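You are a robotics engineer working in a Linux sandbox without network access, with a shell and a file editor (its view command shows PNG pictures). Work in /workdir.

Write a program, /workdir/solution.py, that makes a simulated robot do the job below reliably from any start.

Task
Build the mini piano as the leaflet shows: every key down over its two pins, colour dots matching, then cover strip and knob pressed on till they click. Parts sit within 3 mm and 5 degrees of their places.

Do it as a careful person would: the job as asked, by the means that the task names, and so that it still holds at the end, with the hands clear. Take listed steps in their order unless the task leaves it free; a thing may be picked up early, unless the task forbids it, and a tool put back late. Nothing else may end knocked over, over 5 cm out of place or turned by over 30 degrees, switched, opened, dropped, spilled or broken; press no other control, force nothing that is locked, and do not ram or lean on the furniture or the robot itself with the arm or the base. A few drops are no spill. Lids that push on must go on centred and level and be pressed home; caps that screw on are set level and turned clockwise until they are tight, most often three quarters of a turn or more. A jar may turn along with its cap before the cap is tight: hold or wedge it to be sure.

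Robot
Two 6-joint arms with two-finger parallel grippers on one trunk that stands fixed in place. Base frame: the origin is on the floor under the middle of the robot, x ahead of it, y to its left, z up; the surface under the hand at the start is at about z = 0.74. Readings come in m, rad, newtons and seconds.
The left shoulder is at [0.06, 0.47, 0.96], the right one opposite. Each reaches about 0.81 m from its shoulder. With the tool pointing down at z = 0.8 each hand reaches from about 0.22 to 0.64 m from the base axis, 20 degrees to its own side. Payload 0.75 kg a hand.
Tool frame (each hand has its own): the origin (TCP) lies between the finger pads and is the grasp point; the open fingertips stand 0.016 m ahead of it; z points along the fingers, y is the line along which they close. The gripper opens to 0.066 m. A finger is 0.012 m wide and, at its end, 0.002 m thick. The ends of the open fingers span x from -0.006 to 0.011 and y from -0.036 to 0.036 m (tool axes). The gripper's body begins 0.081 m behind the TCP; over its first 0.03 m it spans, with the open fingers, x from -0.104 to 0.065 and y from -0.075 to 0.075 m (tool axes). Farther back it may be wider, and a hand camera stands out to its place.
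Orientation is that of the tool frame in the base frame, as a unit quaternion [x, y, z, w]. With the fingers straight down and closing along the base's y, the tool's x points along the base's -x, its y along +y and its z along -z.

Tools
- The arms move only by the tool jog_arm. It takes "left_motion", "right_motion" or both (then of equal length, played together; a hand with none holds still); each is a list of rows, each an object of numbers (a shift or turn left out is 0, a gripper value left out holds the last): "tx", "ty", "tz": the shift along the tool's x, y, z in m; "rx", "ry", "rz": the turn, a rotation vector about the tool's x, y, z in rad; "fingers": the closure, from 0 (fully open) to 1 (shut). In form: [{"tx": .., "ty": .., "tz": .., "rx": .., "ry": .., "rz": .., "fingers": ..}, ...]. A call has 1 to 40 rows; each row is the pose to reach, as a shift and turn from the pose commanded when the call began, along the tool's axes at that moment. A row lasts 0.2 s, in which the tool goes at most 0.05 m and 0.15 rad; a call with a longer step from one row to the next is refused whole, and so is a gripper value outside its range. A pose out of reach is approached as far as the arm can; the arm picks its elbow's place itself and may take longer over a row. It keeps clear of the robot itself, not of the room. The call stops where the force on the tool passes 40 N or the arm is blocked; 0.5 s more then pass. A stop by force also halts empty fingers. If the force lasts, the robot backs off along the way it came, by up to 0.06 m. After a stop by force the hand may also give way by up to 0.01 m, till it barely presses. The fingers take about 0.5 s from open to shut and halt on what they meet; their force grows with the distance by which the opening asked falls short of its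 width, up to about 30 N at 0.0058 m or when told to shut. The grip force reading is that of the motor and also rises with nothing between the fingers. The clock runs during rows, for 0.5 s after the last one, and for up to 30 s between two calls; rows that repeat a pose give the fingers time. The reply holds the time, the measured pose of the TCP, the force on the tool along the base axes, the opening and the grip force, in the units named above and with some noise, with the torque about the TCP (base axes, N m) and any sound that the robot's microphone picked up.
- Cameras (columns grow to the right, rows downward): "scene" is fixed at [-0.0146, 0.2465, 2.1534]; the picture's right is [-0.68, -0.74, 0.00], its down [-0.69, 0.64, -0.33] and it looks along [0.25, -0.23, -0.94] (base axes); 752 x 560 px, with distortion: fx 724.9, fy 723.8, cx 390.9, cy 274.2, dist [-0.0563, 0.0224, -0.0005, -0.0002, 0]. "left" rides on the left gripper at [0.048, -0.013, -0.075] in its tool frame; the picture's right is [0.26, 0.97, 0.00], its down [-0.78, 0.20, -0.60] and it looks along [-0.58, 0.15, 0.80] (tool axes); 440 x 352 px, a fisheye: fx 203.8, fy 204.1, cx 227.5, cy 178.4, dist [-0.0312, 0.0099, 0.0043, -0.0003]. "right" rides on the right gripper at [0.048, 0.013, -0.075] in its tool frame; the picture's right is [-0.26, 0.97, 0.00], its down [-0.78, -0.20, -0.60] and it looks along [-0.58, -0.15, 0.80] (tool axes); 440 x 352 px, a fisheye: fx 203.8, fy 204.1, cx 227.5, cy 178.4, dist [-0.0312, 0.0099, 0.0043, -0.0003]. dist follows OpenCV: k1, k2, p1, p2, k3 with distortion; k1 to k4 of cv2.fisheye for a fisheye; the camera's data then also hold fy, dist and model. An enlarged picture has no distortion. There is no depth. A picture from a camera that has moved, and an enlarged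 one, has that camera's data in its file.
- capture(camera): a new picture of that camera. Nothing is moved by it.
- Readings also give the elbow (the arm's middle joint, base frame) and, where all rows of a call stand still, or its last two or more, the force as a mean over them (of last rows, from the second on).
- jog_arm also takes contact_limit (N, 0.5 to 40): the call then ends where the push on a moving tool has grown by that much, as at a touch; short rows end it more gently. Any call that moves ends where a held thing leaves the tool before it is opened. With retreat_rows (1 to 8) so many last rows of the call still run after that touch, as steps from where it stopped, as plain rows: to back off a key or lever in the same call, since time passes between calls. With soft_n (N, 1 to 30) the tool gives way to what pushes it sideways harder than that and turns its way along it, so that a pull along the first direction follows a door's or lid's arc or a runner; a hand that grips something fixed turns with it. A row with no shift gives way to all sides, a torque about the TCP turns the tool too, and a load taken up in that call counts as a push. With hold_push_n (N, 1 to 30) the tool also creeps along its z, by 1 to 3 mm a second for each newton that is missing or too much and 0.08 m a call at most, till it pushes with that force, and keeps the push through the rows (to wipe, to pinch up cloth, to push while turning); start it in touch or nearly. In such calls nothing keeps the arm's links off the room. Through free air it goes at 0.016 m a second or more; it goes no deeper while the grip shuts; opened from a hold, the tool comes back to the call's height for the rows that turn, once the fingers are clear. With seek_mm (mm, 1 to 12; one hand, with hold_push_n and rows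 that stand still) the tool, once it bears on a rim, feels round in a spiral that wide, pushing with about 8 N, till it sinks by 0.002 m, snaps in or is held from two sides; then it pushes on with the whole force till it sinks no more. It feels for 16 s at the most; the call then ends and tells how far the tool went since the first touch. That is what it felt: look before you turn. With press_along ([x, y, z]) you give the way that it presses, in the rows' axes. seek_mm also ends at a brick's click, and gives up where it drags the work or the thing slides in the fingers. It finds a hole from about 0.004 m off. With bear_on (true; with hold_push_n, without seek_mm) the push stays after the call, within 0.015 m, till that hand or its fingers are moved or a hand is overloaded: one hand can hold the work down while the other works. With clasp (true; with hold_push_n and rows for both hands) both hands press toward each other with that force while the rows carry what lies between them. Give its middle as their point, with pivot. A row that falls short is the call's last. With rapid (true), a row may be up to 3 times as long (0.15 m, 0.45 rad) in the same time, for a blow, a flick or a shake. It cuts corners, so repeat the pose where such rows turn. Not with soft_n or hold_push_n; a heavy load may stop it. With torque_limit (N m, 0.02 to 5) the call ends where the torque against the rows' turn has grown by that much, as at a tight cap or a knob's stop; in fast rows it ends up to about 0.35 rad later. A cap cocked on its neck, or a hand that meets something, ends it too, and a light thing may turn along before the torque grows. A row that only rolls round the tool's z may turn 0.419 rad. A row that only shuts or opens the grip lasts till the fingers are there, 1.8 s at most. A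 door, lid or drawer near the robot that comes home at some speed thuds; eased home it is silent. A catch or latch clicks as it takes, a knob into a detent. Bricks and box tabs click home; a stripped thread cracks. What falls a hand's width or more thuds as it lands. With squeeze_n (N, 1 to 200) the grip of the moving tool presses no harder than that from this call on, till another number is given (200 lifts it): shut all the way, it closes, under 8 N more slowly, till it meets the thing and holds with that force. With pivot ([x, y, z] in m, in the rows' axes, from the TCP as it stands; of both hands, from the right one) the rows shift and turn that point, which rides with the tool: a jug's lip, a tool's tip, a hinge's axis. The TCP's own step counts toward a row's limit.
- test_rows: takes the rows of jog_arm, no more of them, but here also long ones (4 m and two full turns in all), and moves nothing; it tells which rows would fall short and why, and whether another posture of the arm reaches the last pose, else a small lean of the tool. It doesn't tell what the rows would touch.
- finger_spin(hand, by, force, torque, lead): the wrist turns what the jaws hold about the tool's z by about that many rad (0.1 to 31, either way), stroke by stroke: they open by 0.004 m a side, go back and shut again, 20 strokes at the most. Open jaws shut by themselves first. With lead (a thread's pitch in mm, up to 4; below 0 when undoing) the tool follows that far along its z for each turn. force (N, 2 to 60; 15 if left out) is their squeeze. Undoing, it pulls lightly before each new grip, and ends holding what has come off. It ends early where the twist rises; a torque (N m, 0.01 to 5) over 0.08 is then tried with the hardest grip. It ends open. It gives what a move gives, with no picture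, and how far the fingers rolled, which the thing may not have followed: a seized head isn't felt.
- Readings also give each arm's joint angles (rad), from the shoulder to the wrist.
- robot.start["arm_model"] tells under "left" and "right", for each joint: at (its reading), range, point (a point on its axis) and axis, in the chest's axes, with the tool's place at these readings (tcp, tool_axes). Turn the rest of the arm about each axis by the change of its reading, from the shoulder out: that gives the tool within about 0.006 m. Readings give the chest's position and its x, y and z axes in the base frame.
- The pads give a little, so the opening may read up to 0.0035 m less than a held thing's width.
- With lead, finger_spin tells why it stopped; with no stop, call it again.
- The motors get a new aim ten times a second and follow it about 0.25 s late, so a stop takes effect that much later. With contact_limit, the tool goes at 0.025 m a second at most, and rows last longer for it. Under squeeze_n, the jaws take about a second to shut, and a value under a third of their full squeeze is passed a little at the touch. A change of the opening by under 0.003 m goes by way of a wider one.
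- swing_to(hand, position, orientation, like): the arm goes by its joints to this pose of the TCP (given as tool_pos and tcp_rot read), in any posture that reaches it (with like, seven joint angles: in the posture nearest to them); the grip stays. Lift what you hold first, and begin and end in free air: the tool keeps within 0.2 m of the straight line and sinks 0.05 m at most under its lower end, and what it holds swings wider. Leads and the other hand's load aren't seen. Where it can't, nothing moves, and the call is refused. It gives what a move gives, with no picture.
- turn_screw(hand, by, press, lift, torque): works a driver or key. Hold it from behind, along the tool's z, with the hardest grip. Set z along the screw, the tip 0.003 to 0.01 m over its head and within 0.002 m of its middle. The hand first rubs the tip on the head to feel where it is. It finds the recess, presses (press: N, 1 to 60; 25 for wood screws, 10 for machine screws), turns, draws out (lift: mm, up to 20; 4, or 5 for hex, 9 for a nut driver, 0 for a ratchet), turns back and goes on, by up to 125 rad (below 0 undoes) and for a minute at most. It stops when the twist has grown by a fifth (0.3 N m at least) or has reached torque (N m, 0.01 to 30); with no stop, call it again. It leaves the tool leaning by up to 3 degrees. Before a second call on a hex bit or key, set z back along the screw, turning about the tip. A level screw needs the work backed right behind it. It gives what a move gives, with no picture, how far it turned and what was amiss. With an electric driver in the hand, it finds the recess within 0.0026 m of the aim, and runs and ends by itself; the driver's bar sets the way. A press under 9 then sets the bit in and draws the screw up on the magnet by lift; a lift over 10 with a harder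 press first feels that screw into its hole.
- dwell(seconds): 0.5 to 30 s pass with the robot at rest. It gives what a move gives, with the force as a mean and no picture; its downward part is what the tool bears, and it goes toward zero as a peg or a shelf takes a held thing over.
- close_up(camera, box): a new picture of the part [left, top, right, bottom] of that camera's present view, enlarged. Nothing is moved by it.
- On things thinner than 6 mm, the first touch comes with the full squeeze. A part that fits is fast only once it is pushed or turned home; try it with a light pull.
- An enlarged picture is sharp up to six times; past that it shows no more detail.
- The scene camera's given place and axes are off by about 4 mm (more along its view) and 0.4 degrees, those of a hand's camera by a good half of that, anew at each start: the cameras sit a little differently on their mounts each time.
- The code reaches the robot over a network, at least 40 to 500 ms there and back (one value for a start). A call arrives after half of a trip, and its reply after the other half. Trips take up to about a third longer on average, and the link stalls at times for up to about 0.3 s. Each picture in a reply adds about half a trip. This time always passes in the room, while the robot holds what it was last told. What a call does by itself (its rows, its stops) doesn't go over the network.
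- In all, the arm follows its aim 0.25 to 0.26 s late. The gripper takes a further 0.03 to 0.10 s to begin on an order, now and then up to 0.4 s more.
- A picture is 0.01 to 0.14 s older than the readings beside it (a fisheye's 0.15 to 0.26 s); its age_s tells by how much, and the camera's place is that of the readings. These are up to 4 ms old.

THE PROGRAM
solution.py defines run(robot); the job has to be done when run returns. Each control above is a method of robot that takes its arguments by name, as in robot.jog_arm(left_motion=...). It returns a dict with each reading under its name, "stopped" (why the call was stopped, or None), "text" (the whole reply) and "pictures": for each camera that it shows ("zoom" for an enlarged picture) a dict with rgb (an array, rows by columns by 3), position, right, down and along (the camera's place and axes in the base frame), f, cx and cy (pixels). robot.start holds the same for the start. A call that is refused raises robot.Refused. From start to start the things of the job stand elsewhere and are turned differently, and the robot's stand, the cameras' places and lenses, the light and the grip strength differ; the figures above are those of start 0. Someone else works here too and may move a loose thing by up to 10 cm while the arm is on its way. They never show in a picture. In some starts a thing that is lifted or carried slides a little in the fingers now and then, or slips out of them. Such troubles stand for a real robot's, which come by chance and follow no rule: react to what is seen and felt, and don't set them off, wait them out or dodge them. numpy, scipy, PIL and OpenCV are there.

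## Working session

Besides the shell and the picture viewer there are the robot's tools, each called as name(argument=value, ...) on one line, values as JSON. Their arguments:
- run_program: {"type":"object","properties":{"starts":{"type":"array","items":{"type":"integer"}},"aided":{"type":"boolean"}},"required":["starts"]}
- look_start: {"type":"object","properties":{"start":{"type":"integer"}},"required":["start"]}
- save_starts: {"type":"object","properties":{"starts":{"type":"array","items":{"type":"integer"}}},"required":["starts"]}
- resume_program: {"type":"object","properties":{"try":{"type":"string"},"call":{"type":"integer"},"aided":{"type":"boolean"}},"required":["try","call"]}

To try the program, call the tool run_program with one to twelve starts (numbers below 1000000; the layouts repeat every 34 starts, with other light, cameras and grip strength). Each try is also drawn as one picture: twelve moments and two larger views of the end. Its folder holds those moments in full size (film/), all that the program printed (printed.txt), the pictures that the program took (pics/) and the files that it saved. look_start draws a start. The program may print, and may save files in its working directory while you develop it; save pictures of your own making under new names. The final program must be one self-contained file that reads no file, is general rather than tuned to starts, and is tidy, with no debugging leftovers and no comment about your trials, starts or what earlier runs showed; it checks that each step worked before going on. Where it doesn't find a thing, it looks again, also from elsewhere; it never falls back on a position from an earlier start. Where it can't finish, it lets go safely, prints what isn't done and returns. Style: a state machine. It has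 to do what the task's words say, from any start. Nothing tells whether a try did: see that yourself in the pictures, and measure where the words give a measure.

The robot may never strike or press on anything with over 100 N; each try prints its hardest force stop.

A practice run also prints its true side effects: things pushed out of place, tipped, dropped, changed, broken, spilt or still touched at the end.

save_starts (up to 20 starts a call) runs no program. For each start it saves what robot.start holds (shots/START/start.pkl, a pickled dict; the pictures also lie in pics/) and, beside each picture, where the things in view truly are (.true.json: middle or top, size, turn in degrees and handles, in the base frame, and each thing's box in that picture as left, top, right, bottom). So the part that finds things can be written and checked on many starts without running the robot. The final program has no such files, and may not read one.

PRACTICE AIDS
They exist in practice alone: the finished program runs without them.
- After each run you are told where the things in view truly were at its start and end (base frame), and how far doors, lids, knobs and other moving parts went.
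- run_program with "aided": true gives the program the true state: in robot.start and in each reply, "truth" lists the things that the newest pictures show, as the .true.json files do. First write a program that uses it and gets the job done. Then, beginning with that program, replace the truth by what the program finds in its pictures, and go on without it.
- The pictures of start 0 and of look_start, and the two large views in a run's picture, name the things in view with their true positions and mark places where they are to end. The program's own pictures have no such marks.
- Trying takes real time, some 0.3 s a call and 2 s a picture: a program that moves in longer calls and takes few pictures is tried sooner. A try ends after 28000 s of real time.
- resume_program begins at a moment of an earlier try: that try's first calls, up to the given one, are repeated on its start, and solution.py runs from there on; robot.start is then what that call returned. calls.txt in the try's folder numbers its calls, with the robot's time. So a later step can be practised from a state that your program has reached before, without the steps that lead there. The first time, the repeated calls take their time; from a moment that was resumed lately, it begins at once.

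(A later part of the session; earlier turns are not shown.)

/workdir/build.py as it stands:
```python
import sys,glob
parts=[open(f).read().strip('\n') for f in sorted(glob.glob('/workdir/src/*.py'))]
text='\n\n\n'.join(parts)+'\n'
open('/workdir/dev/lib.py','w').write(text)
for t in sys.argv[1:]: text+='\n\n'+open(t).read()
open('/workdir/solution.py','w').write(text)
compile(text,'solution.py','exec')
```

```bash
cd /workdir; python3 build.py; wc solution.py; sed -n 1,480p solution.py
```

```text
  2214  13513 109944 solution.py
"""Builds the mini piano: black keys, white keys, cover strip, knob.

The scene camera finds the parts. The hand cameras measure them, and the frame,
by fitting outline models. Lengths are in metres and angles in radians.
"""
from copy import copy
from itertools import islice

import cv2
import numpy as np
from scipy.spatial import ConvexHull
from scipy.spatial.transform import Rotation

MM = 0.001
TABLE_Z = 0.74
UP = np.array([0.0, 0.0, 1.0])
SAME = np.eye(4)


# ---------------------------------------------------------------- poses

def unit(v):
    return v / (np.linalg.norm(v, axis=-1, keepdims=True) + 1e-12)


def wrap(angle):
    return (angle + np.pi) % (2 * np.pi) - np.pi


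def grid(*axes):
    return np.stack(np.meshgrid(*axes, indexing='ij'), -1).reshape(-1, len(axes))


def turn_matrix(vector):
    return cv2.Rodrigues(np.array(vector, float))[0]


def turn_vector(matrix):
    skew = (matrix - matrix.T)[[2, 0, 1], [1, 2, 0]] / 2
    if np.trace(matrix) > 2.9999:
        return skew
    return cv2.Rodrigues(np.ascontiguousarray(matrix))[0].ravel()


def about(axis, angle):
    """Rotation matrices about a coordinate axis, for one angle or many."""
    angle = np.asarray(angle, float)
    i, j = (axis + 1) % 3, (axis + 2) % 3
    R = np.zeros(angle.shape + (3, 3))
    R[..., axis, axis] = 1
    R[..., i, i] = R[..., j, j] = np.cos(angle)
    R[..., j, i] = np.sin(angle)
    R[..., i, j] = -R[..., j, i]
    return R


def pose(R, position=(0, 0, 0)):
    T = np.zeros(np.broadcast_shapes(np.shape(R)[:-2], np.shape(position)[:-1]) + (4, 4))
    T[..., :3, :3], T[..., :3, 3], T[..., 3, 3] = R, position, 1
    return T


def shift(x=0.0, y=0.0, z=0.0):
    return pose(np.eye(3), (x, y, z))


def upright(x, y, yaw, z=TABLE_Z):
    return pose(about(2, yaw), np.stack(np.broadcast_arrays(x, y, z), -1))


def hand_down(position, yaw, lean=0.0):
    """Fingers down with the camera toward `yaw`; `lean` swings the tips that way."""
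    return pose(about(2, yaw) @ about(1, -lean) @ about(0, np.pi), position)


def inverse(T):
    R = np.swapaxes(T[..., :3, :3], -1, -2)
    return pose(R, -(R @ T[..., :3, 3:])[..., 0])


def apply(T, points):
    return np.asarray(points, float) @ np.swapaxes(T[..., :3, :3], -1, -2) + (
        T[:3, 3] if T.ndim == 2 else T[..., None, :3, 3])


def nudge(T, twist):
    return T @ pose(turn_matrix(twist[3:]), twist[:3])


def twist_between(A, B):
    """Shift and turn from A to B, along A's axes."""
    D = inverse(A) @ B
    return np.r_[D[:3, 3], turn_vector(D[:3, :3])]


def yaw_of(T):
    return np.arctan2(T[..., 1, 0], T[..., 0, 0])


def level(T, rest=SAME):
    """The pose near T in which a thing lies on the table as it does at `rest`."""
    ground = T @ inverse(rest)
    return upright(*ground[:2, 3], yaw_of(ground)) @ rest


def swapped(values, axis, direction):
    """Values for three shifts and three turns, with those of an axis given to the one along `direction`."""
    order, other = np.arange(3), np.abs(direction).argmax()
    order[[axis, other]] = other, axis
    return np.asarray(values, float)[np.r_[order, order + 3]]


def likeness(A, B, turn, distance):
    """One for equal poses, and less as they differ by `turn` or `distance`."""
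    return np.exp(-(((A - B)[..., :3, :] / (turn, turn, turn, distance)) ** 2).sum((-2, -1)))


class Trouble(Exception):
    """A step did not work out."""


# ---------------------------------------------------------------- pictures

class View:
    """A picture with its lens; `T` is the camera's pose as the robot gives it."""

    def __init__(self, picture):
        self.picture, self.rgb = picture, np.asarray(picture['rgb'])
        self.size = np.array(self.rgb.shape[1::-1])
        self.f = np.array([picture['f'], picture.get('fy', picture['f'])])
        self.centre = np.array([picture['cx'], picture['cy']]) - 0.5
        self.lens, self.dist = picture.get('model'), picture.get('dist')
        U, _, V = np.linalg.svd(np.c_[picture['right'], picture['down'], picture['along']])
        self.T = pose(U @ V, picture['position'])
        self.smooth = cv2.GaussianBlur(self.rgb.astype(np.float32), (0, 0), 0.7)
        blurred = cv2.GaussianBlur(self.smooth, (0, 0), 1.3)
        self.evened = blurred / (blurred.max(2, keepdims=True) / 2 + 40)

    def pixels(self, points):
        """Where points, given in the camera's axes, lie in the picture."""
        xy, z, k = points[..., :2], points[..., 2:], self.dist
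        if self.lens == 'fisheye':
            r = np.linalg.norm(xy, axis=-1, keepdims=True) + 1e-12
            angle = np.arctan2(r, z)
            return self.centre + self.f * xy / r * angle * np.polyval([*k[3::-1], 1], angle ** 2)
        xy = xy / np.maximum(z, 1e-4)
        if self.dist is not None:
            r2 = (xy ** 2).sum(-1, keepdims=True)
            p = np.array([k[3], k[2]])
            xy = xy * (np.polyval([k[4], k[1], k[0], 1], r2) + 2 * (xy @ p)[..., None]) + p * r2
        return self.centre + self.f * xy

    def shows(self, uv, margin=3):
        inside = np.all((uv > margin) & (uv < self.size - 1 - margin), -1)
        if self.lens == 'fisheye':
            inside &= np.linalg.norm(uv - self.centre, axis=-1) < 1.06 * self.f[0] - margin
        return inside


def sample(image, uv):
    uv = uv.astype(np.float32)
    return cv2.remap(image, uv[..., 0], uv[..., 1], cv2.INTER_LINEAR, borderMode=cv2.BORDER_REPLICATE)


# ---------------------------------------------------------------- outline models

EDGE = np.dtype([('point', float, 3), ('along', float, 3), ('face', float, 3), ('beyond', float, 3),
                 ('colour', float, 3), ('radius', float), ('least', float), ('noise', float),
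                 ('matte', bool), ('trust', float)])
BRIGHT = np.ones(3) / 3
RED = np.array([1.0, -0.7, -0.3])
FELT = np.array([-1.6, 2.0, -0.4])
STEEL = np.array([1.0, -0.2, 0.3])
ANY = np.zeros(3)


class Shape:
    """Edge points and convex solids of a thing. Its methods take millimetres.

    An edge runs anticlockwise round its face. It is used where that face looks at the camera,
    by a cosine of `least`, and the face beyond it does not or, on a `matte` thing, is less lit.
    `colour` weighs the change of red, green and blue from outside to inside (ANY takes every change);
    `radius` rounds the edge.
    `noise` is the error, in pixels, to be expected where an edge is found.
    """

    def __init__(self, noise=0.6):
        self.edges, self.solids, self.noise = np.zeros(0, EDGE), [], noise

    def add(self, points, along, colour, face=0, beyond=0, radius=0, least=0.25, matte=False):
        new = np.zeros(len(points), EDGE)
        values = points * MM, along, face, beyond, colour, radius * MM, least, self.noise, matte, 1
        for name, value in zip(EDGE.names, values):
            new[name] = value
        self.edges = np.concatenate([self.edges, new])

    def line(self, a, b, colour, step=5, **kind):
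        a, b = np.array(a, float), np.array(b, float)
        count = max(2, round(np.linalg.norm(b - a) / step))
        self.add(a + (b - a) * (np.arange(count)[:, None] + 0.5) / count, unit(b - a), colour, **kind)

    def top(self, corners, colour, step):
        for a, b in zip(corners, np.roll(corners, -1, 0)):
            if np.linalg.norm(b - a) > 3:
                self.line(a, b, colour, step, face=UP)

    def ring(self, centre, radius, colour, count, upward=1):
        R = about(2, (np.arange(count) + 0.5) * 2 * np.pi / count)
        self.add(centre + radius * R[..., 0], upward * R[..., 1], colour, face=upward * UP)

    def rod(self, x, y, low, high, radius, colour, step=3):
        self.line((x, y, low), (x, y, high), colour, step, radius=radius)
        self.line((x, y, high), (x, y, low), colour, step, radius=radius)

    def solid(self, corners):
        self.solids.append(np.unique(ConvexHull(np.array(corners) * MM).equations.round(7), axis=0))

    def prism(self, low, high, colour, step, floor=True, **kind):
        """The edges between two level outlines."""
        faces = [high] + [[low[i - 1], low[i], high[i], high[i - 1]] for i in range(len(low))]
        normals = {}
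        for face in faces + [low[::-1]] * floor:
            normal = unit(np.cross(face, np.roll(face, -1, 0)).sum(0).astype(float))
            normals.update({(face[i - 1], face[i]): normal for i in range(len(face))})
        for (a, b), normal in normals.items():
            if (b, a) in normals:
                self.line(a, b, colour, step, face=normal, beyond=normals[b, a], **kind)

    def block(self, low, high, *edges, **kind):
        self.prism(low, high, *edges, **kind)
        self.solid(low + high)

    def join(self, other, T, trust=1.0):
        """A new shape: this one, and another at pose T."""
        edges = other.edges.copy()
        edges['point'] = apply(T, edges['point'])
        for name in ('along', 'face', 'beyond'):
            edges[name] = edges[name] @ T[:3, :3].T
        edges['trust'] *= trust
        both = Shape()
        both.edges = np.concatenate([self.edges, edges])
        both.solids = self.solids + other.solids_at(T)
        return both

    def solids_at(self, T):
        back = inverse(T)
        return [planes @ back for planes in self.solids]


def rectangle(x0, x1, y0, y1, z):
    return [(x0, y0, z), (x1, y0, z), (x1, y1, z), (x0, y1, z)]


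def box(x0, x1, y0, y1, z0, z1):
    return rectangle(x0, x1, y0, y1, z0), rectangle(x0, x1, y0, y1, z1)


# The frame's axes: x from the key fronts to the rear pins (x = 0), y toward the knob, z from the table.
DOTS = {'red': (180, 55, 50), 'orange': (225, 128, 52), 'yellow': (225, 190, 48), 'green': (68, 140, 68),
        'teal': (58, 152, 152), 'blue': (58, 75, 155), 'purple': (130, 65, 148), 'pink': (210, 112, 138)}
KEY_WHITE = np.array([232, 226, 212])
HUES = unit(np.array([np.subtract(rgb, np.mean(rgb)) for rgb in DOTS.values()]))
HEAD_Y = 82.25 - 23.5 * np.arange(8)
SLOT_WIDTH = np.array([70.5 / 5] * 5 + [94 / 7] * 7 + [23.5])
SLOT_Y = 94 - np.cumsum(SLOT_WIDTH) + SLOT_WIDTH / 2
WHITE_SLOTS, BLACK_SLOTS = [0, 2, 4, 5, 7, 9, 11, 12], [1, 3, 6, 8, 10]
RAIL_Z, CHEEK_Z, KEY_HEIGHT, KEY_GAP = 19.6, 46.0, 16.0, 1.2
STUDS, SHAFT = [(4, 104), (4, -104)], (-89, 119)
COVER_LIP = 8.0


def frame_shape():
    shape = Shape()
    for y, hue in zip(HEAD_Y, HUES):
        for side in (1, -1):
            x, edge = -130.8 + side * 4.5, y + side * 8
            shape.line((x, y - side * 5.5, 25.3), (x, y + side * 5.5, 25.3), hue, 3, face=UP)
            shape.line((-130.8 + side * 2.5, edge, 25.3), (-130.8 - side * 2.5, edge, 25.3), hue, 2, face=UP)
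    for x in (0, -65, -103):
        for side in (1, -1):
            shape.line((x + side * 8.9, -side * 90, RAIL_Z), (x + side * 8.9, side * 90, RAIL_Z),
                       FELT, 9, face=UP, beyond=(side, 0, 0))
    for y0, y1 in ((95.8, 141.9), (-111.8, -95.8)):
        shape.block(*box(-134.2, 21.2, y0 + 2.7, y1 - 2.7, 15, CHEEK_Z - 2.7), RED, 6, False, radius=2.7)
        shape.solid(sum(box(-136.4, 23.4, y0 + 0.5, y1 - 0.5, 0, CHEEK_Z - 0.5), []))
    for x, side in ((24, 1), (15.1, -1)):
        shape.line((x, -side * 92, 35.5), (x, side * 92, 35.5), RED, 8, face=UP, beyond=(side, 0, 0))
    shape.solid(sum(box(15.1, 24, -96, 96, 0, 35.5), []))
    shape.solid(sum(box(-135.8, -125.8, -96, 96, 0, 25.1), []))
    for y in SLOT_Y:
        shape.rod(0, y, RAIL_Z + 2, RAIL_Z + 12, 1.93, STEEL)
    for x, y in [(-65, y) for y in SLOT_Y[BLACK_SLOTS]] + [(-103, y) for y in HEAD_Y]:
        shape.rod(x, y, RAIL_Z + 1, RAIL_Z + 4, 1.93, STEEL)
    for x, y in STUDS + [SHAFT]:
        shape.rod(x, y, CHEEK_Z + 1, CHEEK_Z + 6, 2.95, -RED, 1.7)
    return shape


def head_offset(index):
    return HEAD_Y[index] - SLOT_Y[WHITE_SLOTS[index]]


def white_shape(index):
    """A white key; its origin lies under the rear hole."""
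    shape, middle = Shape(0.9), head_offset(index)
    tail, head = (SLOT_WIDTH[WHITE_SLOTS[index]] - KEY_GAP) / 2, (23.5 - KEY_GAP) / 2
    corners = np.array([(-123, middle - head), (-83.1, middle - head), (-83.1, -tail), (12, -tail),
                        (12, tail), (-83.1, tail), (-83.1, middle + head), (-123, middle + head)])
    corners = corners[np.sum(np.linalg.norm(corners[:, None] - corners, axis=-1) < 1, 1) == 1]
    shape.prism(*([(x, y, z) for x, y in corners] for z in (0, KEY_HEIGHT)), BRIGHT, 4, least=0.03, matte=True)
    shape.ring((-109, middle, KEY_HEIGHT), 8, HUES[index] - BRIGHT / 2, 20)
    shape.ring((0, 0, KEY_HEIGHT), 2.55, -BRIGHT, 8)
    for x, y, radius in ((0, 0, 2.55), (-103, middle, 2.8)):
        shape.ring((x, y, 0), radius, -BRIGHT, 10, -1)
    shape.solid(sum(box(-123, -83.1, middle - head, middle + head, 0, KEY_HEIGHT), []))
    shape.solid(sum(box(-83.1, 12, -tail, tail, 0, KEY_HEIGHT), []))
    return shape


def black_shape():
    """A black key; its origin lies under the rear hole. Its gloss may be darker or brighter than the ground.

    Any long edge can pass for one of its sides, so its ends and its hole count for more in telling it.
    """
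    shape, cap = Shape(1.8), rectangle(-77, -20.4, -4.95, 4.95, 27)
    shape.block(*box(-82, 12, -6, 6, 0, KEY_HEIGHT), ANY, 3, least=0.03)
    shape.edges = shape.edges[(shape.edges['beyond'] @ UP < 0.9) | (shape.edges['point'][:, 0] > -20.4 * MM)]
    shape.block(rectangle(-82, -20.4, -6, 6, KEY_HEIGHT), cap, ANY, 3, False, least=0.03)
    shape.top(cap, ANY, 4)
    shape.top(rectangle(-30, 12, -6, 6, KEY_HEIGHT), ANY, 3)
    shape.ring((0, 0, KEY_HEIGHT), 2.7, -BRIGHT, 12)
    shape.edges['trust'] = np.where(np.abs(shape.edges['along'][:, 0]) > 0.99, 0.65, 2.2)
    shape.edges['noise'] *= np.sqrt(shape.edges['trust'])
    return shape


def cover_shape():
    shape = Shape(1.2)
    shape.top(rectangle(-111.8, 111.8, -20.78, 20.78, 18), ANY, 3.5)
    for side in (1, -1):
        shape.line((90 * side, 21 * side, 0), (-90 * side, 21 * side, 0), RED, 8, face=(0, side, 0))
        shape.ring((104 * side, 0, 18), 3.3, -BRIGHT, 14)
    shape.solid(sum(box(-112, 112, -21, 21, COVER_LIP, 18), []))
    shape.solid(sum(box(-94, 94, -21, 21, 0, COVER_LIP), []))
    return shape


def knob_shape():
    shape = Shape(1.0)
    shape.ring((0, 0, 18), 8.08, BRIGHT, 32)
    shape.rod(0, 0, 2, 14, 11, -BRIGHT, 1.5)
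    shape.ring((0, 0, 0), 10.8, ANY, 32, -1)
    shape.ring((0, 0, 0), 3.2, -BRIGHT, 16, -1)
    outward, onward, _ = np.moveaxis(about(2, (np.arange(32) + 0.5) * np.pi / 16), -1, 0)
    for z, end in ((0, -1), (17, 1)):
        shape.add(10.8 * outward + z * UP, -end * onward, -BRIGHT, face=outward, beyond=end * UP, least=0.8)
    shape.solid([(10.3 * np.cos(a), 10.3 * np.sin(a), z) for a in np.arange(8) * np.pi / 4 for z in (0, 17)])
    return shape


def fingertip_shape(opening):
    """The fingertips' silhouettes, as the hand's own camera sees them."""
    shape, half = Shape(), opening / 2 / MM
    for side in (1, -1):
        for ends in (((-12, half + 1.9, -20), (-5.2, half, 0)), ((-5.2, half, 0), (5.2, half, 0)),
                     ((5.2, half + 0.8, 0), (9.2, half + 10.2, -20))):
            shape.line(*(np.array(ends) * (1, side, 1))[::-side], -BRIGHT, 1.2)
    return shape


def finger_shape(opening):
    """Solids that hold the fingers."""
    shape, half = Shape(), opening / 2 / MM
    for side in (1, -1):
        for sections in (((-5.7, 5.7, -0.2, 1.8, 0.3), (-19, 14, 2, 20, -38)),
                         ((-18, 13, 2, 20, -36), (-24, 22, 4.5, 28, -49), (-38, 25, 7, 40, -68),
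                          (-38, 25, 9, 60, -90))):
            shape.solid([(x, side * (half + y), z) for section in sections for x, y, z in rectangle(*section)])
    return shape


# ---------------------------------------------------------------- parts

GRIP = np.dtype([('tip', float, (4, 4)), ('opening', float), ('cost', float)])
FINGER_PLAY = 12.0
KEY_LEANS = [-0.42, -0.28, -0.12, 0.12, 0.28, 0.42]
WIDE_LEANS = [-0.95, -0.8, -0.68, -0.55] + KEY_LEANS + [0.55, 0.68]
TURNING_LEANS = [0.55, 0.68, 0.8]
SLANTS = grid([-0.42, -0.28, -0.14, 0, 0.14, 0.28, 0.42], [-0.45, -0.25, 0, 0.25, 0.45])


def place_mm(x, y, z):
    return shift(x * MM, y * MM, z * MM)


def grips_along(places, y, width, top, leans, floor=9.0, slants=((0, 0),)):
    """Grips across a part that lies along x, in millimetres, with the fingertips down to `floor`.

    A slant rolls the hand about the part's length and skews it about the upright, to reach farther.
    """
    x, yaw, lean, slant = grid(places, (0, np.pi), leans, np.arange(len(slants))).T
    roll, skew = np.array(slants, float)[slant.astype(int)].T
    opening = width + FINGER_PLAY + 12 * np.abs(skew) + 1.5 * (top - floor - 4) * np.abs(roll)
    z = floor + 5.2 * np.abs(lean) + (opening / 2 - 4) * np.abs(roll)
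    grips = np.zeros(len(x), GRIP)
    grips['tip'] = pose(about(2, skew) @ about(0, roll), np.c_[x, np.full_like(x, y), z] * MM) @ hand_down(
        (0, 0, 0), yaw, lean)
    grips['opening'] = opening * MM
    grips['cost'] = 2 * lean ** 2 + 5 * np.abs(roll) + 5 * np.abs(skew)
    return grips


def turned_grips(grips, T):
    grips['tip'] = T @ grips['tip']
    return grips


def grips_all_round(places, y, width, height, leans, slants=((0, 0),), quarters=range(4)):
    """Grips from the top, one side, the sole and the other side of a bar that lies along x."""
    return [turned_grips(grips_along(places, 0, (width, height)[quarter % 2], 7, leans, -2.5, slants),
                         place_mm(0, y, height / 2) @ pose(about(0, quarter * np.pi / 2))) for quarter in quarters]


def headings(rests, count):
    return [turn @ rest for rest in rests for turn in pose(about(2, np.arange(count) * 2 * np.pi / count))]


class Part:
    """A loose part.

    `seat` is its place in the frame, `holes` what must meet the pins, `turns` its symmetry.
    `rests` are the ways it can lie: upright, on a side, on its top, on the other side, and on its front end.
    `grips` serve to fit it, `spare_grips` to move it on the table, `turning_grips` to right it when toppled.
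    `stages` are the heights over its seat at which it is lined up on the way down, `engaged` those under
    which its holes are on their pins, and `guard` that under which its neighbours leave the fingertips no room.
    """

    turns = np.eye(4)[None]
    clicks = False
    guard = 0.0

    def __init__(self, name, step, shape, seat, holes, bounds, grips, spare_grips, turning_grips=()):
        self.name, self.step, self.shape, self.seat = name, step, shape, seat
        self.holes = np.array(holes, float) * MM
        self.corners = np.array(sum(box(*bounds), [])) * MM
        self.middle = self.corners.mean(0)
        self.length, self.width, self.height = np.ptp(self.corners, axis=0)
        self.spine = self.middle + np.linspace(-1, 1, 9)[:, None] * ((self.length - self.width) / 2 + 4 * MM, 0, 0)
        self.rests = np.array([shift(*-self.middle[:2])] + [
            self.resting(R) for R in (*about(0, np.arange(1, 4) * np.pi / 2), about(1, -np.pi / 2)) if turning_grips])
        self.grips, self.spare_grips = grips, np.concatenate(spare_grips)
        self.turning_grips = np.concatenate([grips[:0], *turning_grips])
        for some in (self.spare_grips, self.turning_grips):
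            some['cost'] += 12 * np.abs(some['tip'][:, 0, 3] - self.middle[0])
        self.pose = self.last_pose = None
        self.placed, self.fallen, self.handlings = False, False, 0

    def lose(self, by_mishap=True):
        """Forgets where the part is. After a mishap in handling it, it counts as fallen."""
        self.fallen |= by_mishap and self.handlings > 0
        if self.pose is not None:
            self.pose, self.last_pose = None, self.pose

    def lies(self):
        """The poses in which it can lie along one line, in groups with much the same outline."""
        return [headings(rests, 2) for rests in (self.rests[0:4:2], self.rests[1:4:2]) if len(rests)]

    def resting(self, R):
        """The pose, over the table under its middle, into which the part settles when turned by R."""
        faces = ConvexHull((self.shape.edges['point'] - self.middle) @ R.T).equations
        face = faces[np.argmax(faces[:, 2] / faces[:, 3])]
        return pose(turn_matrix(np.cross(UP, face[:3])) @ R, -face[3] * UP) @ shift(*-self.middle)

    def rest_at(self, T):
        return self.rests[np.argmax(self.rests[:, 2, :3] @ T[2, :3])]

    def settled(self, T):
        return level(T, self.rest_at(T))

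    def turns_at(self, T):
```

```bash
cd /workdir; sed -n 481,960p solution.py
```

```text
        """Its symmetries about the upright."""
        return self.turns if np.all(np.abs(T[..., 2, 2]) > 0.5) else self.turns[:1]

    def top_at(self, T):
        return apply(T, self.corners)[..., 2].max(-1)

    def distrust(self, tip):
        """Makes grips like a failed one dearer."""
        for grips in (self.grips, self.spare_grips, self.turning_grips):
            grips['cost'] += 1.5 * likeness(grips['tip'], tip, 0.4, 0.03)


class BlackKey(Part):
    stages, engaged = np.array([27, 13, 2]) * MM, np.array([16, 6.5]) * MM

    def __init__(self, slot):
        super().__init__('black key', 0, black_shape(), place_mm(0, SLOT_Y[slot], RAIL_Z),
                         [(0, 0, 0), (-65, 0, 0)], (-82, 12, -6, 6, 0, 27),
                         grips_along([-45], 0, 12, 27, KEY_LEANS),
                         [grips_along([-74, -60, -45, -28], 0, 12, 27, WIDE_LEANS, 6, SLANTS),
                          grips_along([-68, -50, -30], 0, 12, 27, WIDE_LEANS, 17, grid([-0.14, 0, 0.14], [0])),
                          grips_along([-10, 4], 0, 12, 16, WIDE_LEANS, 4, SLANTS),
                          *grips_all_round([-10, 4], 0, 12, 16, WIDE_LEANS, SLANTS, (1, 2, 3)),
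                          *grips_all_round([-68, -45], 0, 12, 27, WIDE_LEANS, SLANTS, (1, 3))],
                         grips_all_round([-10], 0, 12, 16, TURNING_LEANS)
                         + [turned_grips(grips_along([0], 0, 54, 27, [-0.95, -0.8, 0.68], 18),
                                         place_mm(-51, 0, 0) @ pose(about(2, np.pi / 2)))])


class WhiteKey(Part):
    stages, engaged = np.array([31, 18.5, 9]) * MM, np.array([18, 13.5]) * MM

    def __init__(self, index):
        y, head, tail = head_offset(index), 23.5 - KEY_GAP, SLOT_WIDTH[WHITE_SLOTS[index]] - KEY_GAP
        super().__init__(list(DOTS)[index] + ' key', 1 if index < 3 else 2, white_shape(index),
                         place_mm(0, SLOT_Y[WHITE_SLOTS[index]], RAIL_Z), [(0, 0, 0), (-103, y, 0)],
                         (-123, 12, y - head / 2, y + head / 2, 0, KEY_HEIGHT),
                         grips_along([-94], y, head, 16, KEY_LEANS),
                         [grips_along([-114, -94], y, head, 16, WIDE_LEANS, 4, SLANTS),
                          grips_along([-62, -42, -20, 3], 0, tail, 16, WIDE_LEANS, 4, SLANTS),
                          *grips_all_round([-114, -94], y, head, 16, WIDE_LEANS, SLANTS, (1, 2, 3)),
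                          *grips_all_round([-68, -42, -20, 3], 0, tail, 16, WIDE_LEANS, SLANTS, (1, 2, 3))],
                         grips_all_round([-18, -6], 0, tail, 16, TURNING_LEANS))
        self.index = index
        self.guard = (CHEEK_Z - RAIL_Z if index in (0, 7) else KEY_HEIGHT) * MM


class Cover(Part):
    stages, engaged = np.array([22, 13, 4]) * MM, 7 * MM
    turns = pose(about(2, [0, np.pi]))
    clicks = True

    def __init__(self):
        super().__init__('cover strip', 3, cover_shape(),
                         place_mm(STUDS[0][0], 0, CHEEK_Z - COVER_LIP) @ pose(about(2, np.pi / 2)),
                         [(y, 0, COVER_LIP) for _, y in STUDS], (-112, 112, -21, 21, 0, 18),
                         grips_along([0], 0, 42, 18, [-0.3, -0.15, 0, 0.15, 0.3], 9.5),
                         [grips_along([-60, -30, 0, 30, 60], 0, 42, 18, WIDE_LEANS, 4, grid([-0.2, 0, 0.2], [0]))])


class Knob(Part):
    stages, engaged = np.array([21, 13, 5]) * MM, 7.5 * MM
    turns = pose(about(2, np.arange(16) * np.pi / 8))
    clicks = True

    def __init__(self):
        super().__init__('knob', 4, knob_shape(), place_mm(*SHAFT, CHEEK_Z), [(0, 0, 0)], (-11, 11, -11, 11, 0, 18),
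                         grips_along([0], 0, 22, 18, KEY_LEANS + [0], 8),
                         [grips_along([0], 0, 22, 18, WIDE_LEANS, 5),
                          grips_along([0], 0, 22, 18, np.arange(-7, 8) / 10, 7, grid(np.arange(-2, 3) * 0.14, [0])),
                          *grips_all_round([0], 0, 22, 18, WIDE_LEANS, quarters=[2])],
                         grips_all_round([0], 0, 22, 18, [-0.95, -0.8, 0, 0.68], quarters=(0, 2)))

    def lies(self):
        return [self.rests[:1], self.rests[2:3], headings(self.rests[4:], 16)]


def make_parts():
    """The parts in the leaflet's order."""
    return [BlackKey(slot) for slot in BLACK_SLOTS] + [WhiteKey(i) for i in range(8)] + [Cover(), Knob()]


# ---------------------------------------------------------------- fitting outlines to a picture

def hidden(points, eye, solids):
    ray = unit(eye - points)
    points = points + 1.2 * MM * ray
    length = np.linalg.norm(eye - points, axis=1)
    blocked = np.zeros(len(points), bool)
    for planes in solids:
        rate = ray @ planes[:, :3].T + 1e-12
        reach = -(points @ planes[:, :3].T + planes[:, 3]) / rate
        blocked |= np.where(rate < 0, reach, 0).max(1).clip(0) < np.where(rate > 0, reach, 9).min(1).clip(0, length)
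    return blocked


def seen_edges(view, shape, T, covers=()):
    """The edges in sight with the thing at T in the camera: the edges, their points, and outward steps.

    A matte thing on end shows its unlit sides, which may be darker than the ground.
    """
    edges, eye, up = shape.edges, inverse(T)[:3, 3], view.T[2, :3] @ T[:3, :3]
    ray = unit(eye - edges['point'])
    outward = unit(np.cross(edges['along'], ray))
    points = edges['point'] + edges['radius'][:, None] * outward
    facing = lambda name: (edges[name] * ray).sum(1)
    lit = edges['matte'] & ((edges['face'] - edges['beyond']) @ up > 0.5)
    keep = ((facing('face') > edges['least']) | ~edges['face'].any(1)) & ((facing('beyond') < 0.04) | lit)
    keep &= (np.abs(facing('along')) < 0.93) & view.shows(view.pixels(apply(T, points)))
    edges, points, outward = edges[keep], points[keep], outward[keep]
    edges['colour'][edges['matte'] & (abs(up[0]) > 0.7)] = ANY
    keep = ~hidden(points + 0.4 * MM * outward, eye, shape.solids)
    for side in (2, -2):
        inside = apply(T, points + side * outward * np.linalg.norm(eye - points, axis=1)[:, None] / view.f[0])
        keep &= ~hidden(inside, np.zeros(3), covers)
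    return edges[keep], points[keep], outward[keep]


def edge_pixels(view, T, edges, points, outward):
    """Pixels of edge points, and the outward normals there."""
    uv = view.pixels(apply(T, points))
    normal = unit(view.pixels(apply(T, points + 1e-4 * edges['along'])) - uv)[:, ::-1] * (-1, 1)
    side = ((view.pixels(apply(T, points + 1e-4 * outward)) - uv) * normal).sum(1)
    return uv, normal * np.sign(side)[:, None]


def weigh(change, colour):
    return np.where(colour.any(-1), (change * colour).sum(-1), 0.6 * np.linalg.norm(change, axis=-1))


def find_edges(view, uv, normal, colour, reach):
    """Offsets along the normals to the best step of the right colour, and how clear each is."""
    steps = np.arange(-2 * int(reach + 2), 2 * int(reach + 2) + 1) * 0.5
    strip = sample(view.smooth, uv[:, None] + normal[:, None] * steps[:, None])
    drop, level = weigh(strip[:, :-4] - strip[:, 4:], colour[:, None]), strip.max(2)
    contrast = (drop / (level[:, :-4] / 2 + level[:, 4:] / 2 + 12))[:, 1:-1]
    contrast = contrast * ((drop[:, 1:-1] >= drop[:, :-2]) & (drop[:, 1:-1] > drop[:, 2:]))
    steps = steps[3:-3]
    best = (np.minimum(contrast, 0.4) * np.exp(-(steps / reach) ** 2)).argmax(1)
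    row = np.arange(len(best))
    a, b, c = (drop[row, best + i] for i in range(3))
    offset = steps[best] + np.clip(0.25 * (a - c) / np.minimum(a - 2 * b + c, -1e-6), -0.5, 0.5)
    return offset, np.clip((contrast[row, best] - 0.04) / 0.12, 0, 1)


class Fit:
    """The pose T of a shape in a camera, refined from `start`.

    It is expected at `guess`, within `spread`: shifts along the shape's axes, then turns about `pivot`.
    `share` is the part of the visible outline that the picture bears out.
    """

    def __init__(self, view, shape, guess, spread, covers=(), pivot=(0, 0, 0), reaches=(4, 2.5, 2), start=None):
        to_pivot = np.eye(6)
        to_pivot[:3, 3:] = np.cross(np.eye(3), pivot).T
        stiffness = to_pivot.T @ np.diag(np.array(spread, float) ** -2) @ to_pivot
        self.T = guess if start is None else start
        self.share, self.merit, self.count, self.information = 0.0, 0.0, 0, np.zeros((6, 6))
        for reach in reaches:
            edges, points, outward = seen_edges(view, shape, self.T, covers)
            if len(edges) < 8:
                self.share = self.merit = 0.0
                return
            uv, normal = edge_pixels(view, self.T, edges, points, outward)
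            offset, clarity = find_edges(view, uv, normal, edges['colour'], reach)
            J = np.stack([((view.pixels(apply(nudge(self.T, step), points)) - uv) * normal).sum(1)
                          for step in np.eye(6) * 1e-5], 1) / 1e-5
            away, twist = twist_between(guess, self.T), np.zeros(6)
            for scale in (1, 0.6, 0.4, 0.3):
                weight = edges['trust'] * clarity / edges['noise'] ** 2
                weight /= (1 + ((offset - J @ twist) / scale / reach) ** 2) ** 2
                self.information = J.T @ (J * weight[:, None])
                twist = np.linalg.solve(self.information + stiffness, J.T @ (weight * offset) - stiffness @ away)
            self.T = nudge(self.T, twist)
            self.matched = (np.abs(offset - J @ twist) < 1) & (clarity > 0.2)
            self.uv, self.count = uv + normal * (J @ twist)[:, None], len(edges)
            self.share = np.average(self.matched, weights=edges['trust'])
            self.merit = self.share ** 2 * edges['trust'].sum() * np.exp(-away @ stiffness @ away / 60)

    def sure_share(self):
        """The share, less what chance may add to it with so few points."""
        return self.share - (self.count + 1) ** -0.5


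def borne_out(view, T, seen, within=1.0):
    """For each of the edge points, whether the picture has such an edge there."""
    offset, clarity = find_edges(view, *edge_pixels(view, T, *seen), seen[0]['colour'], 2 * within)
    return (np.abs(offset) < within) & (clarity > 0.3)


def support(view, shape, T, rival, covers):
    """How many edge points bear out pose T where a rival pose would put them elsewhere."""
    edges, points, outward = seen = seen_edges(view, shape, T, covers)
    if not len(edges):
        return 0
    uv, normal = edge_pixels(view, T, edges, points, outward)
    apart = np.abs(((view.pixels(apply(rival, points)) - uv) * normal).sum(1)) > 2
    return np.sum(apart & borne_out(view, T, seen))


def refutes(view, shape, new, old, covers):
    """Whether the picture speaks clearly for the new fit against the old."""
    return support(view, shape, new.T, old.T, covers) > 1.7 * support(view, shape, old.T, new.T, covers) + 5


def likely_poses(view, shape, T, ranges, covers, pivot):
    """Of the poses within `ranges` of T, the few unlike ones with the strongest or the fullest outline."""
    seen = seen_edges(view, shape, T, covers)
    if len(seen[0]) < 8 or not np.any(ranges):
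        return [T]
    edges, points, outward = (array[::len(array) // 130 + 1] for array in seen)
    uv, normal = edge_pixels(view, T, edges, points, outward)
    pivot = shift(*pivot)
    moved = lambda twists: (T @ pivot @ pose(Rotation.from_rotvec(twists[:, 3:]).as_matrix(), twists[:, :3])
                            @ inverse(pivot))
    travel = np.linalg.norm(view.pixels(apply(moved(np.eye(6) * 1e-4), points)) - uv, axis=-1).mean(1) / 1e-4
    counts = np.array(ranges) * travel / 2.6
    while np.prod(2 * np.ceil(counts) + 1) > 20000:
        counts *= 0.93
    guesses = moved(grid(*[np.arange(-n, n + 1) * limit / max(n, 1) for n, limit in zip(np.ceil(counts), ranges)]))
    scores = []
    for some in np.array_split(guesses.astype(np.float32), len(guesses) // 1000 + 1):
        uv = view.pixels(apply(some, points))
        change = weigh(sample(view.evened, uv - 2 * normal) - sample(view.evened, uv + 2 * normal), edges['colour'])
        scores.append([change.clip(-most, most) @ edges['trust'] for most in (0.3, 0.12)])
    likely = set()
    for ranked in np.argsort(-np.concatenate(scores, 1))[:, :300]:
        for _ in range(3):
            if len(ranked):
                likely.add(ranked[0])
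                uv = view.pixels(apply(guesses[ranked], points))
                ranked = ranked[np.linalg.norm(uv - uv[0], axis=-1).mean(1) > 3.5]
    return guesses[sorted(likely)]


def best_of(fits):
    return max(fits, key=lambda fit: fit.merit)


def search(view, shape, T, ranges, spread, covers=(), pivot=None, reaches=(4, 2.5, 2)):
    """The best fit within `ranges` of T: shifts along the shape's axes, then turns about `pivot`."""
    pivot = shape.edges['point'].mean(0) if pivot is None else pivot
    return best_of(Fit(view, shape, T, spread, covers, pivot, reaches, start)
                   for start in likely_poses(view, shape, T, ranges, covers, pivot))


# ---------------------------------------------------------------- finding things on the table

CELL = 2.5 * MM
MAP_CORNER = np.array([0.1, -0.85])
MAP_SIZE = (320, 600)
MAP_XY = MAP_CORNER + CELL * np.moveaxis(np.indices(MAP_SIZE), 0, -1)
HALF_TURNS = np.arange(24) * np.pi / 24


def stamp(rectangles, yaw):
    """A kernel that averages over rectangles, given in millimetres, turned by yaw."""
    half = int(max(np.hypot(max(-x0, x1), max(-y0, y1)) for x0, x1, y0, y1 in rectangles) * MM / CELL) + 1
    x, y = np.tensordot(about(2, -yaw)[:2, :2], np.mgrid[-half:half + 1, -half:half + 1] * CELL / MM, 1)
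    inside = lambda v, low, high: np.clip(np.minimum(v - low, high - v) * MM / CELL + 0.5, 0, 1)
    kernel = sum(inside(x, x0, x1) * inside(y, y0, y1) for x0, x1, y0, y1 in rectangles)
    return (kernel / kernel.sum()).astype(np.float32)


def bar_pattern(length, width, gap):
    """A bar, and the four sides of a border round it."""
    x, y = length / 2, width / 2
    return ([(-x, x, -y, y)], [(-x, x, y + gap, y + gap + 7)], [(-x, x, -y - gap - 7, -y - gap)],
            [(x + gap, x + gap + 10, -y, y)], [(-x - gap - 10, -x - gap, -y, y)])


def peaks(feature, pattern, yaws, least, apart):
    """Poses, best first, at which a feature fills the pattern's first region and none of its others."""
    best, heading = np.zeros(MAP_SIZE, np.float32), np.zeros(MAP_SIZE)
    for yaw in yaws:
        inside, *around = (cv2.filter2D(feature, -1, stamp(region, yaw)) for region in pattern)
        score = inside - np.max(around, 0) / 2 - np.mean(around, 0)
        heading[score > best] = yaw
        best = np.maximum(best, score)
    while best.max() > least:
        cell = np.unravel_index(best.argmax(), MAP_SIZE)
        T = upright(*MAP_XY[cell], heading[cell])
        yield T
        best[np.all(np.abs((MAP_XY - T[:2, 3]) @ T[:2, :2]) < np.array(apart) * MM, -1)] = 0


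def light_and_tint(change):
    """Splits a change in the logarithms of red, green and blue into one of brightness and one of colour."""
    light = change.mean(-1)
    return light, np.linalg.norm(change - light[..., None], axis=-1)


class TopView:
    """A picture laid out flat at some height, and compared with the table's own colour."""

    def __init__(self, view, camera, height, covers=()):
        points = apply(inverse(camera), np.dstack([MAP_XY, np.full(MAP_SIZE, TABLE_Z + height)]))
        uv = view.pixels(points)
        steep = camera[2, 3] - TABLE_Z > 0.4 * np.linalg.norm(points, axis=-1)
        self.seen = view.shows(uv) & (points[..., 2] > 0) & steep
        self.seen[self.seen] = ~hidden(points[self.seen], np.zeros(3), covers)
        logs = np.log(sample(view.rgb.astype(np.float32), uv) + 8)
        middle = self.seen & (np.abs(MAP_XY - (0.42, -0.15)) < (0.2, 0.45)).all(-1)
        ground = np.median(logs[middle if middle.any() else self.seen], 0)
        for tolerance in (0.3, 0.2, 0.15):
            self.compare(logs - ground)
            weight = (self.seen & (np.abs(self.light) < tolerance) & (self.tint < 0.1))[..., None] + 1e-3
            blurred = cv2.GaussianBlur(np.dstack([np.where(weight > 1, logs, ground) * weight, weight])[::4, ::4],
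                                       (0, 0), 5)
            ground = cv2.resize(blurred[..., :3] / blurred[..., 3:], MAP_SIZE[::-1])
        self.compare(logs - ground)
        self.bare = self.seen & (np.abs(self.light + 0.05) < 0.25) & (self.tint < 0.12)

    def compare(self, change):
        self.light, self.tint = light_and_tint(change)
        self.redness = change[..., 0] - change[..., 1:].mean(-1)

    def ramp(self, value, low, high):
        return (np.clip((value - low) / (high - low), 0, 1) * self.seen).astype(np.float32)

    def white(self):
        return self.ramp(self.light, 0.15, 0.45)

    def dark(self):
        return self.ramp(-self.light, 0.08, 0.5) * self.ramp(-self.tint, -0.4, -0.2)

    def red(self):
        return self.ramp(self.redness, 0.3, 0.7)

    # What parts look like, as `peaks` takes it.

    def white_bars(self):
        white, dots = self.white() * self.ramp(-self.tint, -0.4, -0.25), self.ramp(self.tint, 0.2, 0.4)
        return np.maximum(white, dots * (1 - self.red())), bar_pattern(126, 11, 14), HALF_TURNS, 0.4, (100, 16)

    def dark_bars(self):
        return self.dark(), bar_pattern(88, 12, 14), HALF_TURNS, 0.12, (75, 20)

    def red_bars(self):
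        return self.red(), bar_pattern(216, 30, 14), HALF_TURNS, 0.3, (150, 40)

    def white_spots(self):
        return self.white(), bar_pattern(9, 9, 8), [0], 0.3, (20, 20)

    def dark_spots(self):
        return self.dark(), bar_pattern(12, 12, 14), [0], 0.3, (25, 25)


def dark_and_plain(view, shape, T):
    """Whether a shape in the camera is seen dark and colourless, and whether the ground round it is plain."""
    uv, outside = view.pixels(apply(T, shape.edges['point'])), np.ones(view.size[::-1], np.uint8)
    if view.shows(uv).mean() < 0.7:
        return False, False
    cv2.fillConvexPoly(outside, cv2.convexHull(uv.round().astype(np.int32)), 0)
    gap = (cv2.distanceTransform(outside, cv2.DIST_L2, 3) - 2.5) / view.f[0] * np.linalg.norm(T[:3, 3])
    shown, logs = view.shows(np.indices(view.size).T), np.log(view.smooth + 8)
    inside, around = shown & (outside == 0), shown & (np.abs(gap - 3.5 * MM) < 1.8 * MM)
    light, tint = light_and_tint(logs - np.median(logs[around], 0))
    dark, plain = (light < 0.35) & (tint < 0.2), (light < 0.25) & (tint < 0.12)
    return dark[inside].mean() > 0.5, plain[around].mean() > 0.75


def read_dot(view, bar):
    """Which key a white bar in the camera is, and where its dot lies along the bar's axes."""
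    patch = grid(np.arange(-76, 77, 1.5), np.arange(-13.5, 14, 1.5), [KEY_HEIGHT]) * MM
    rgb = sample(view.smooth, view.pixels(apply(bar, patch))[None])[0]
    rgb /= np.median(rgb[np.argsort(-rgb.min(1))[:300]], 0) + 1
    chroma = rgb - rgb.mean(1, keepdims=True)
    vivid = np.argsort(-np.linalg.norm(chroma, axis=1))[:45]
    colour = np.median(rgb[vivid], 0)
    dots = np.array(list(DOTS.values())) / KEY_WHITE
    hue = unit(dots - dots.mean(1, keepdims=True)) - unit(colour - colour.mean())
    unlike = np.linalg.norm(hue, axis=1) + 0.5 * np.linalg.norm(dots - colour, axis=1)
    index = unlike.argmin() if np.ptp(colour) > 0.15 else None
    return index, np.median(patch[vivid], 0)


# ---------------------------------------------------------------- arms

JOINTS = [0, 1, 3, 4, 5, 6]
UPPER_ARM = np.array([0.0595, 0.0, 0.3])
FOREARM = np.array([0.0, 0.0, 0.3])
WRIST_TO_TCP = 0.1998
TCP_TO_TIP = shift(0.002, 0.0, 0.016)
FULL_OPENING = 0.066
JOINT_STEP = np.array([0.08, 0.05, 0.06, 0.14, 0.14, 0.14])
JOINT_SCATTER = np.array([1.2, 3.0, 4.0, 2.0, 3.0, 2.5]) * 1e-3
MOST_STALL, MOST_MISS = 0.016, 0.025
ROW_NAMES = ('tx', 'ty', 'tz', 'rx', 'ry', 'rz')


def forward(q):
    """TCP poses relative to the shoulder."""
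    q = np.moveaxis(np.asarray(q, float), -1, 0)
    upper = about(2, q[0]) @ about(1, q[1])
    fore = upper @ about(1, q[2])
    R = fore @ about(2, q[3]) @ about(1, q[4]) @ about(2, q[5])
    return pose(R, upper @ UPPER_ARM + fore @ FOREARM + R[..., 2] * WRIST_TO_TCP)


def backward(T):
    """Elbow-up joint angles for TCP poses relative to the shoulder; nan out of reach."""
    x, y, z = np.moveaxis(T[..., :3, 3] - T[..., :3, 2] * WRIST_TO_TCP, -1, 0)
    a, b, crank = np.linalg.norm(UPPER_ARM), FOREARM[2], np.arctan2(UPPER_ARM[0], UPPER_ARM[2])
    with np.errstate(invalid='ignore'):
        bend = np.arccos((x * x + y * y + z * z - a * a - b * b) / (2 * a * b))
    q0 = np.arctan2(y, x)
    q1 = np.arctan2(np.hypot(x, y), z) - np.arctan2(b * np.sin(bend), a + b * np.cos(bend)) - crank
    q2 = bend + crank
    W = about(1, -q1 - q2) @ about(2, -q0) @ T[..., :3, :3]
    return np.stack([q0, q1, q2, np.arctan2(W[..., 1, 2], W[..., 0, 2]),
                     np.arccos(np.clip(W[..., 2, 2], -1, 1)),
                     np.arctan2(W[..., 2, 1], -W[..., 2, 0])], -1)


def route(start, end, pace):
    """Postures, one a row, that take the TCP round the shoulder at an even rate of climb."""
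    def at(share):
        q = start + (end - start) * share[:, None]
        T = forward(q)
        polar = np.array([(np.hypot(x, y), np.arctan2(y, x), z) for x, y, z in forward([start, end])[:, :3, 3]])
        radius, angle, z = (polar[0] + (polar[1] - polar[0]) * share[:, None]).T
        T[:, :3, 3] = np.c_[radius * np.cos(angle), radius * np.sin(angle), z]
        change = wrap(backward(T) - q)
        return q + change if np.all(np.abs(change) < 0.6) else q

    share = np.linspace(0, 1, 17)
    q = at(share)
    T = forward(q)
    steps = np.array([twist_between(a, b) for a, b in zip(T, T[1:])])
    rows = np.max([np.abs(np.diff(q, axis=0) / JOINT_STEP).max(1),
                   np.linalg.norm(steps[:, :3], axis=1) / pace,
                   np.linalg.norm(steps[:, 3:], axis=1) / 0.12], 0)
    rows = np.r_[0, np.cumsum(rows + 1e-9)]
    count = int(rows[-1]) + 2
    ease = np.minimum(1, 0.55 * np.minimum(np.arange(1, count + 1), np.arange(count, 0, -1)))
    return at(np.interp(np.r_[0, np.cumsum(ease)] / ease.sum() * rows[-1], rows, share))


def rows_between(a, b):
    """The postures that lead from a to b: b alone, unless that step is too long for a row."""
    gap = twist_between(forward(a), forward(b)).reshape(2, 3)
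    extra = int(np.max(np.linalg.norm(gap, axis=1) / (0.048, 0.145)))
    return np.linspace(a, b, 2 * extra + 2)[1:]


def joint_play(q):
    """Sag of the soft joints under gravity, and half the width of their dead band."""
    reach = np.hypot(*forward(q)[:2, 3])
    fore = reach - (about(1, q[1]) @ UPPER_ARM)[0]
    sag = np.array([0, 2 + 44 * reach, 13 - 28 * fore, 0, 0, 0])
    band = np.array([2.4, 9 + 24 * reach, 1 + 28 * fore, 3, 4.5, 4.5])
    return sag * 1e-3, band * 1e-3


class Arm:
    """One arm. Its poses are those of the point between the fingertips.

    `errors` holds what the readings are off by: six joint angles and the shoulder's place.
    `refused` lists the poses that the robot would not go to.
    """

    def __init__(self, robot, side):
        self.robot, self.side = robot, side
        model = robot.start['arm_model'][side]
        mirror = np.sign(model['axis'][0][2])
        self.signs = np.array([mirror, 1, 1, mirror, 1, mirror])
        chest = pose(np.array(robot.start['chest axes']).T, robot.start['chest position'])
        self.shoulder = chest @ shift(*model['point'][1])
        self.limits = np.array(model['range'])[JOINTS]
        tcp = self.shoulder @ forward(np.array(model['at'])[JOINTS] * self.signs)
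        self.mount = inverse(tcp @ TCP_TO_TIP) @ View(robot.start['pictures'][side]).T
        self.errors = np.zeros(9)
        self.doubt = np.diag([0.025, 0.02, 0.02, 0.05, 0.04, 0.05, 0.008, 0.008, 0.004]) ** 2
        self.extra_lag, self.stall = np.zeros((3, 6)), np.zeros(6)
        self.read(robot.start)
        self.command, self.command_known = self.q.copy(), False
        self.calibrated = self.clicked = False
        self.refused = []
```

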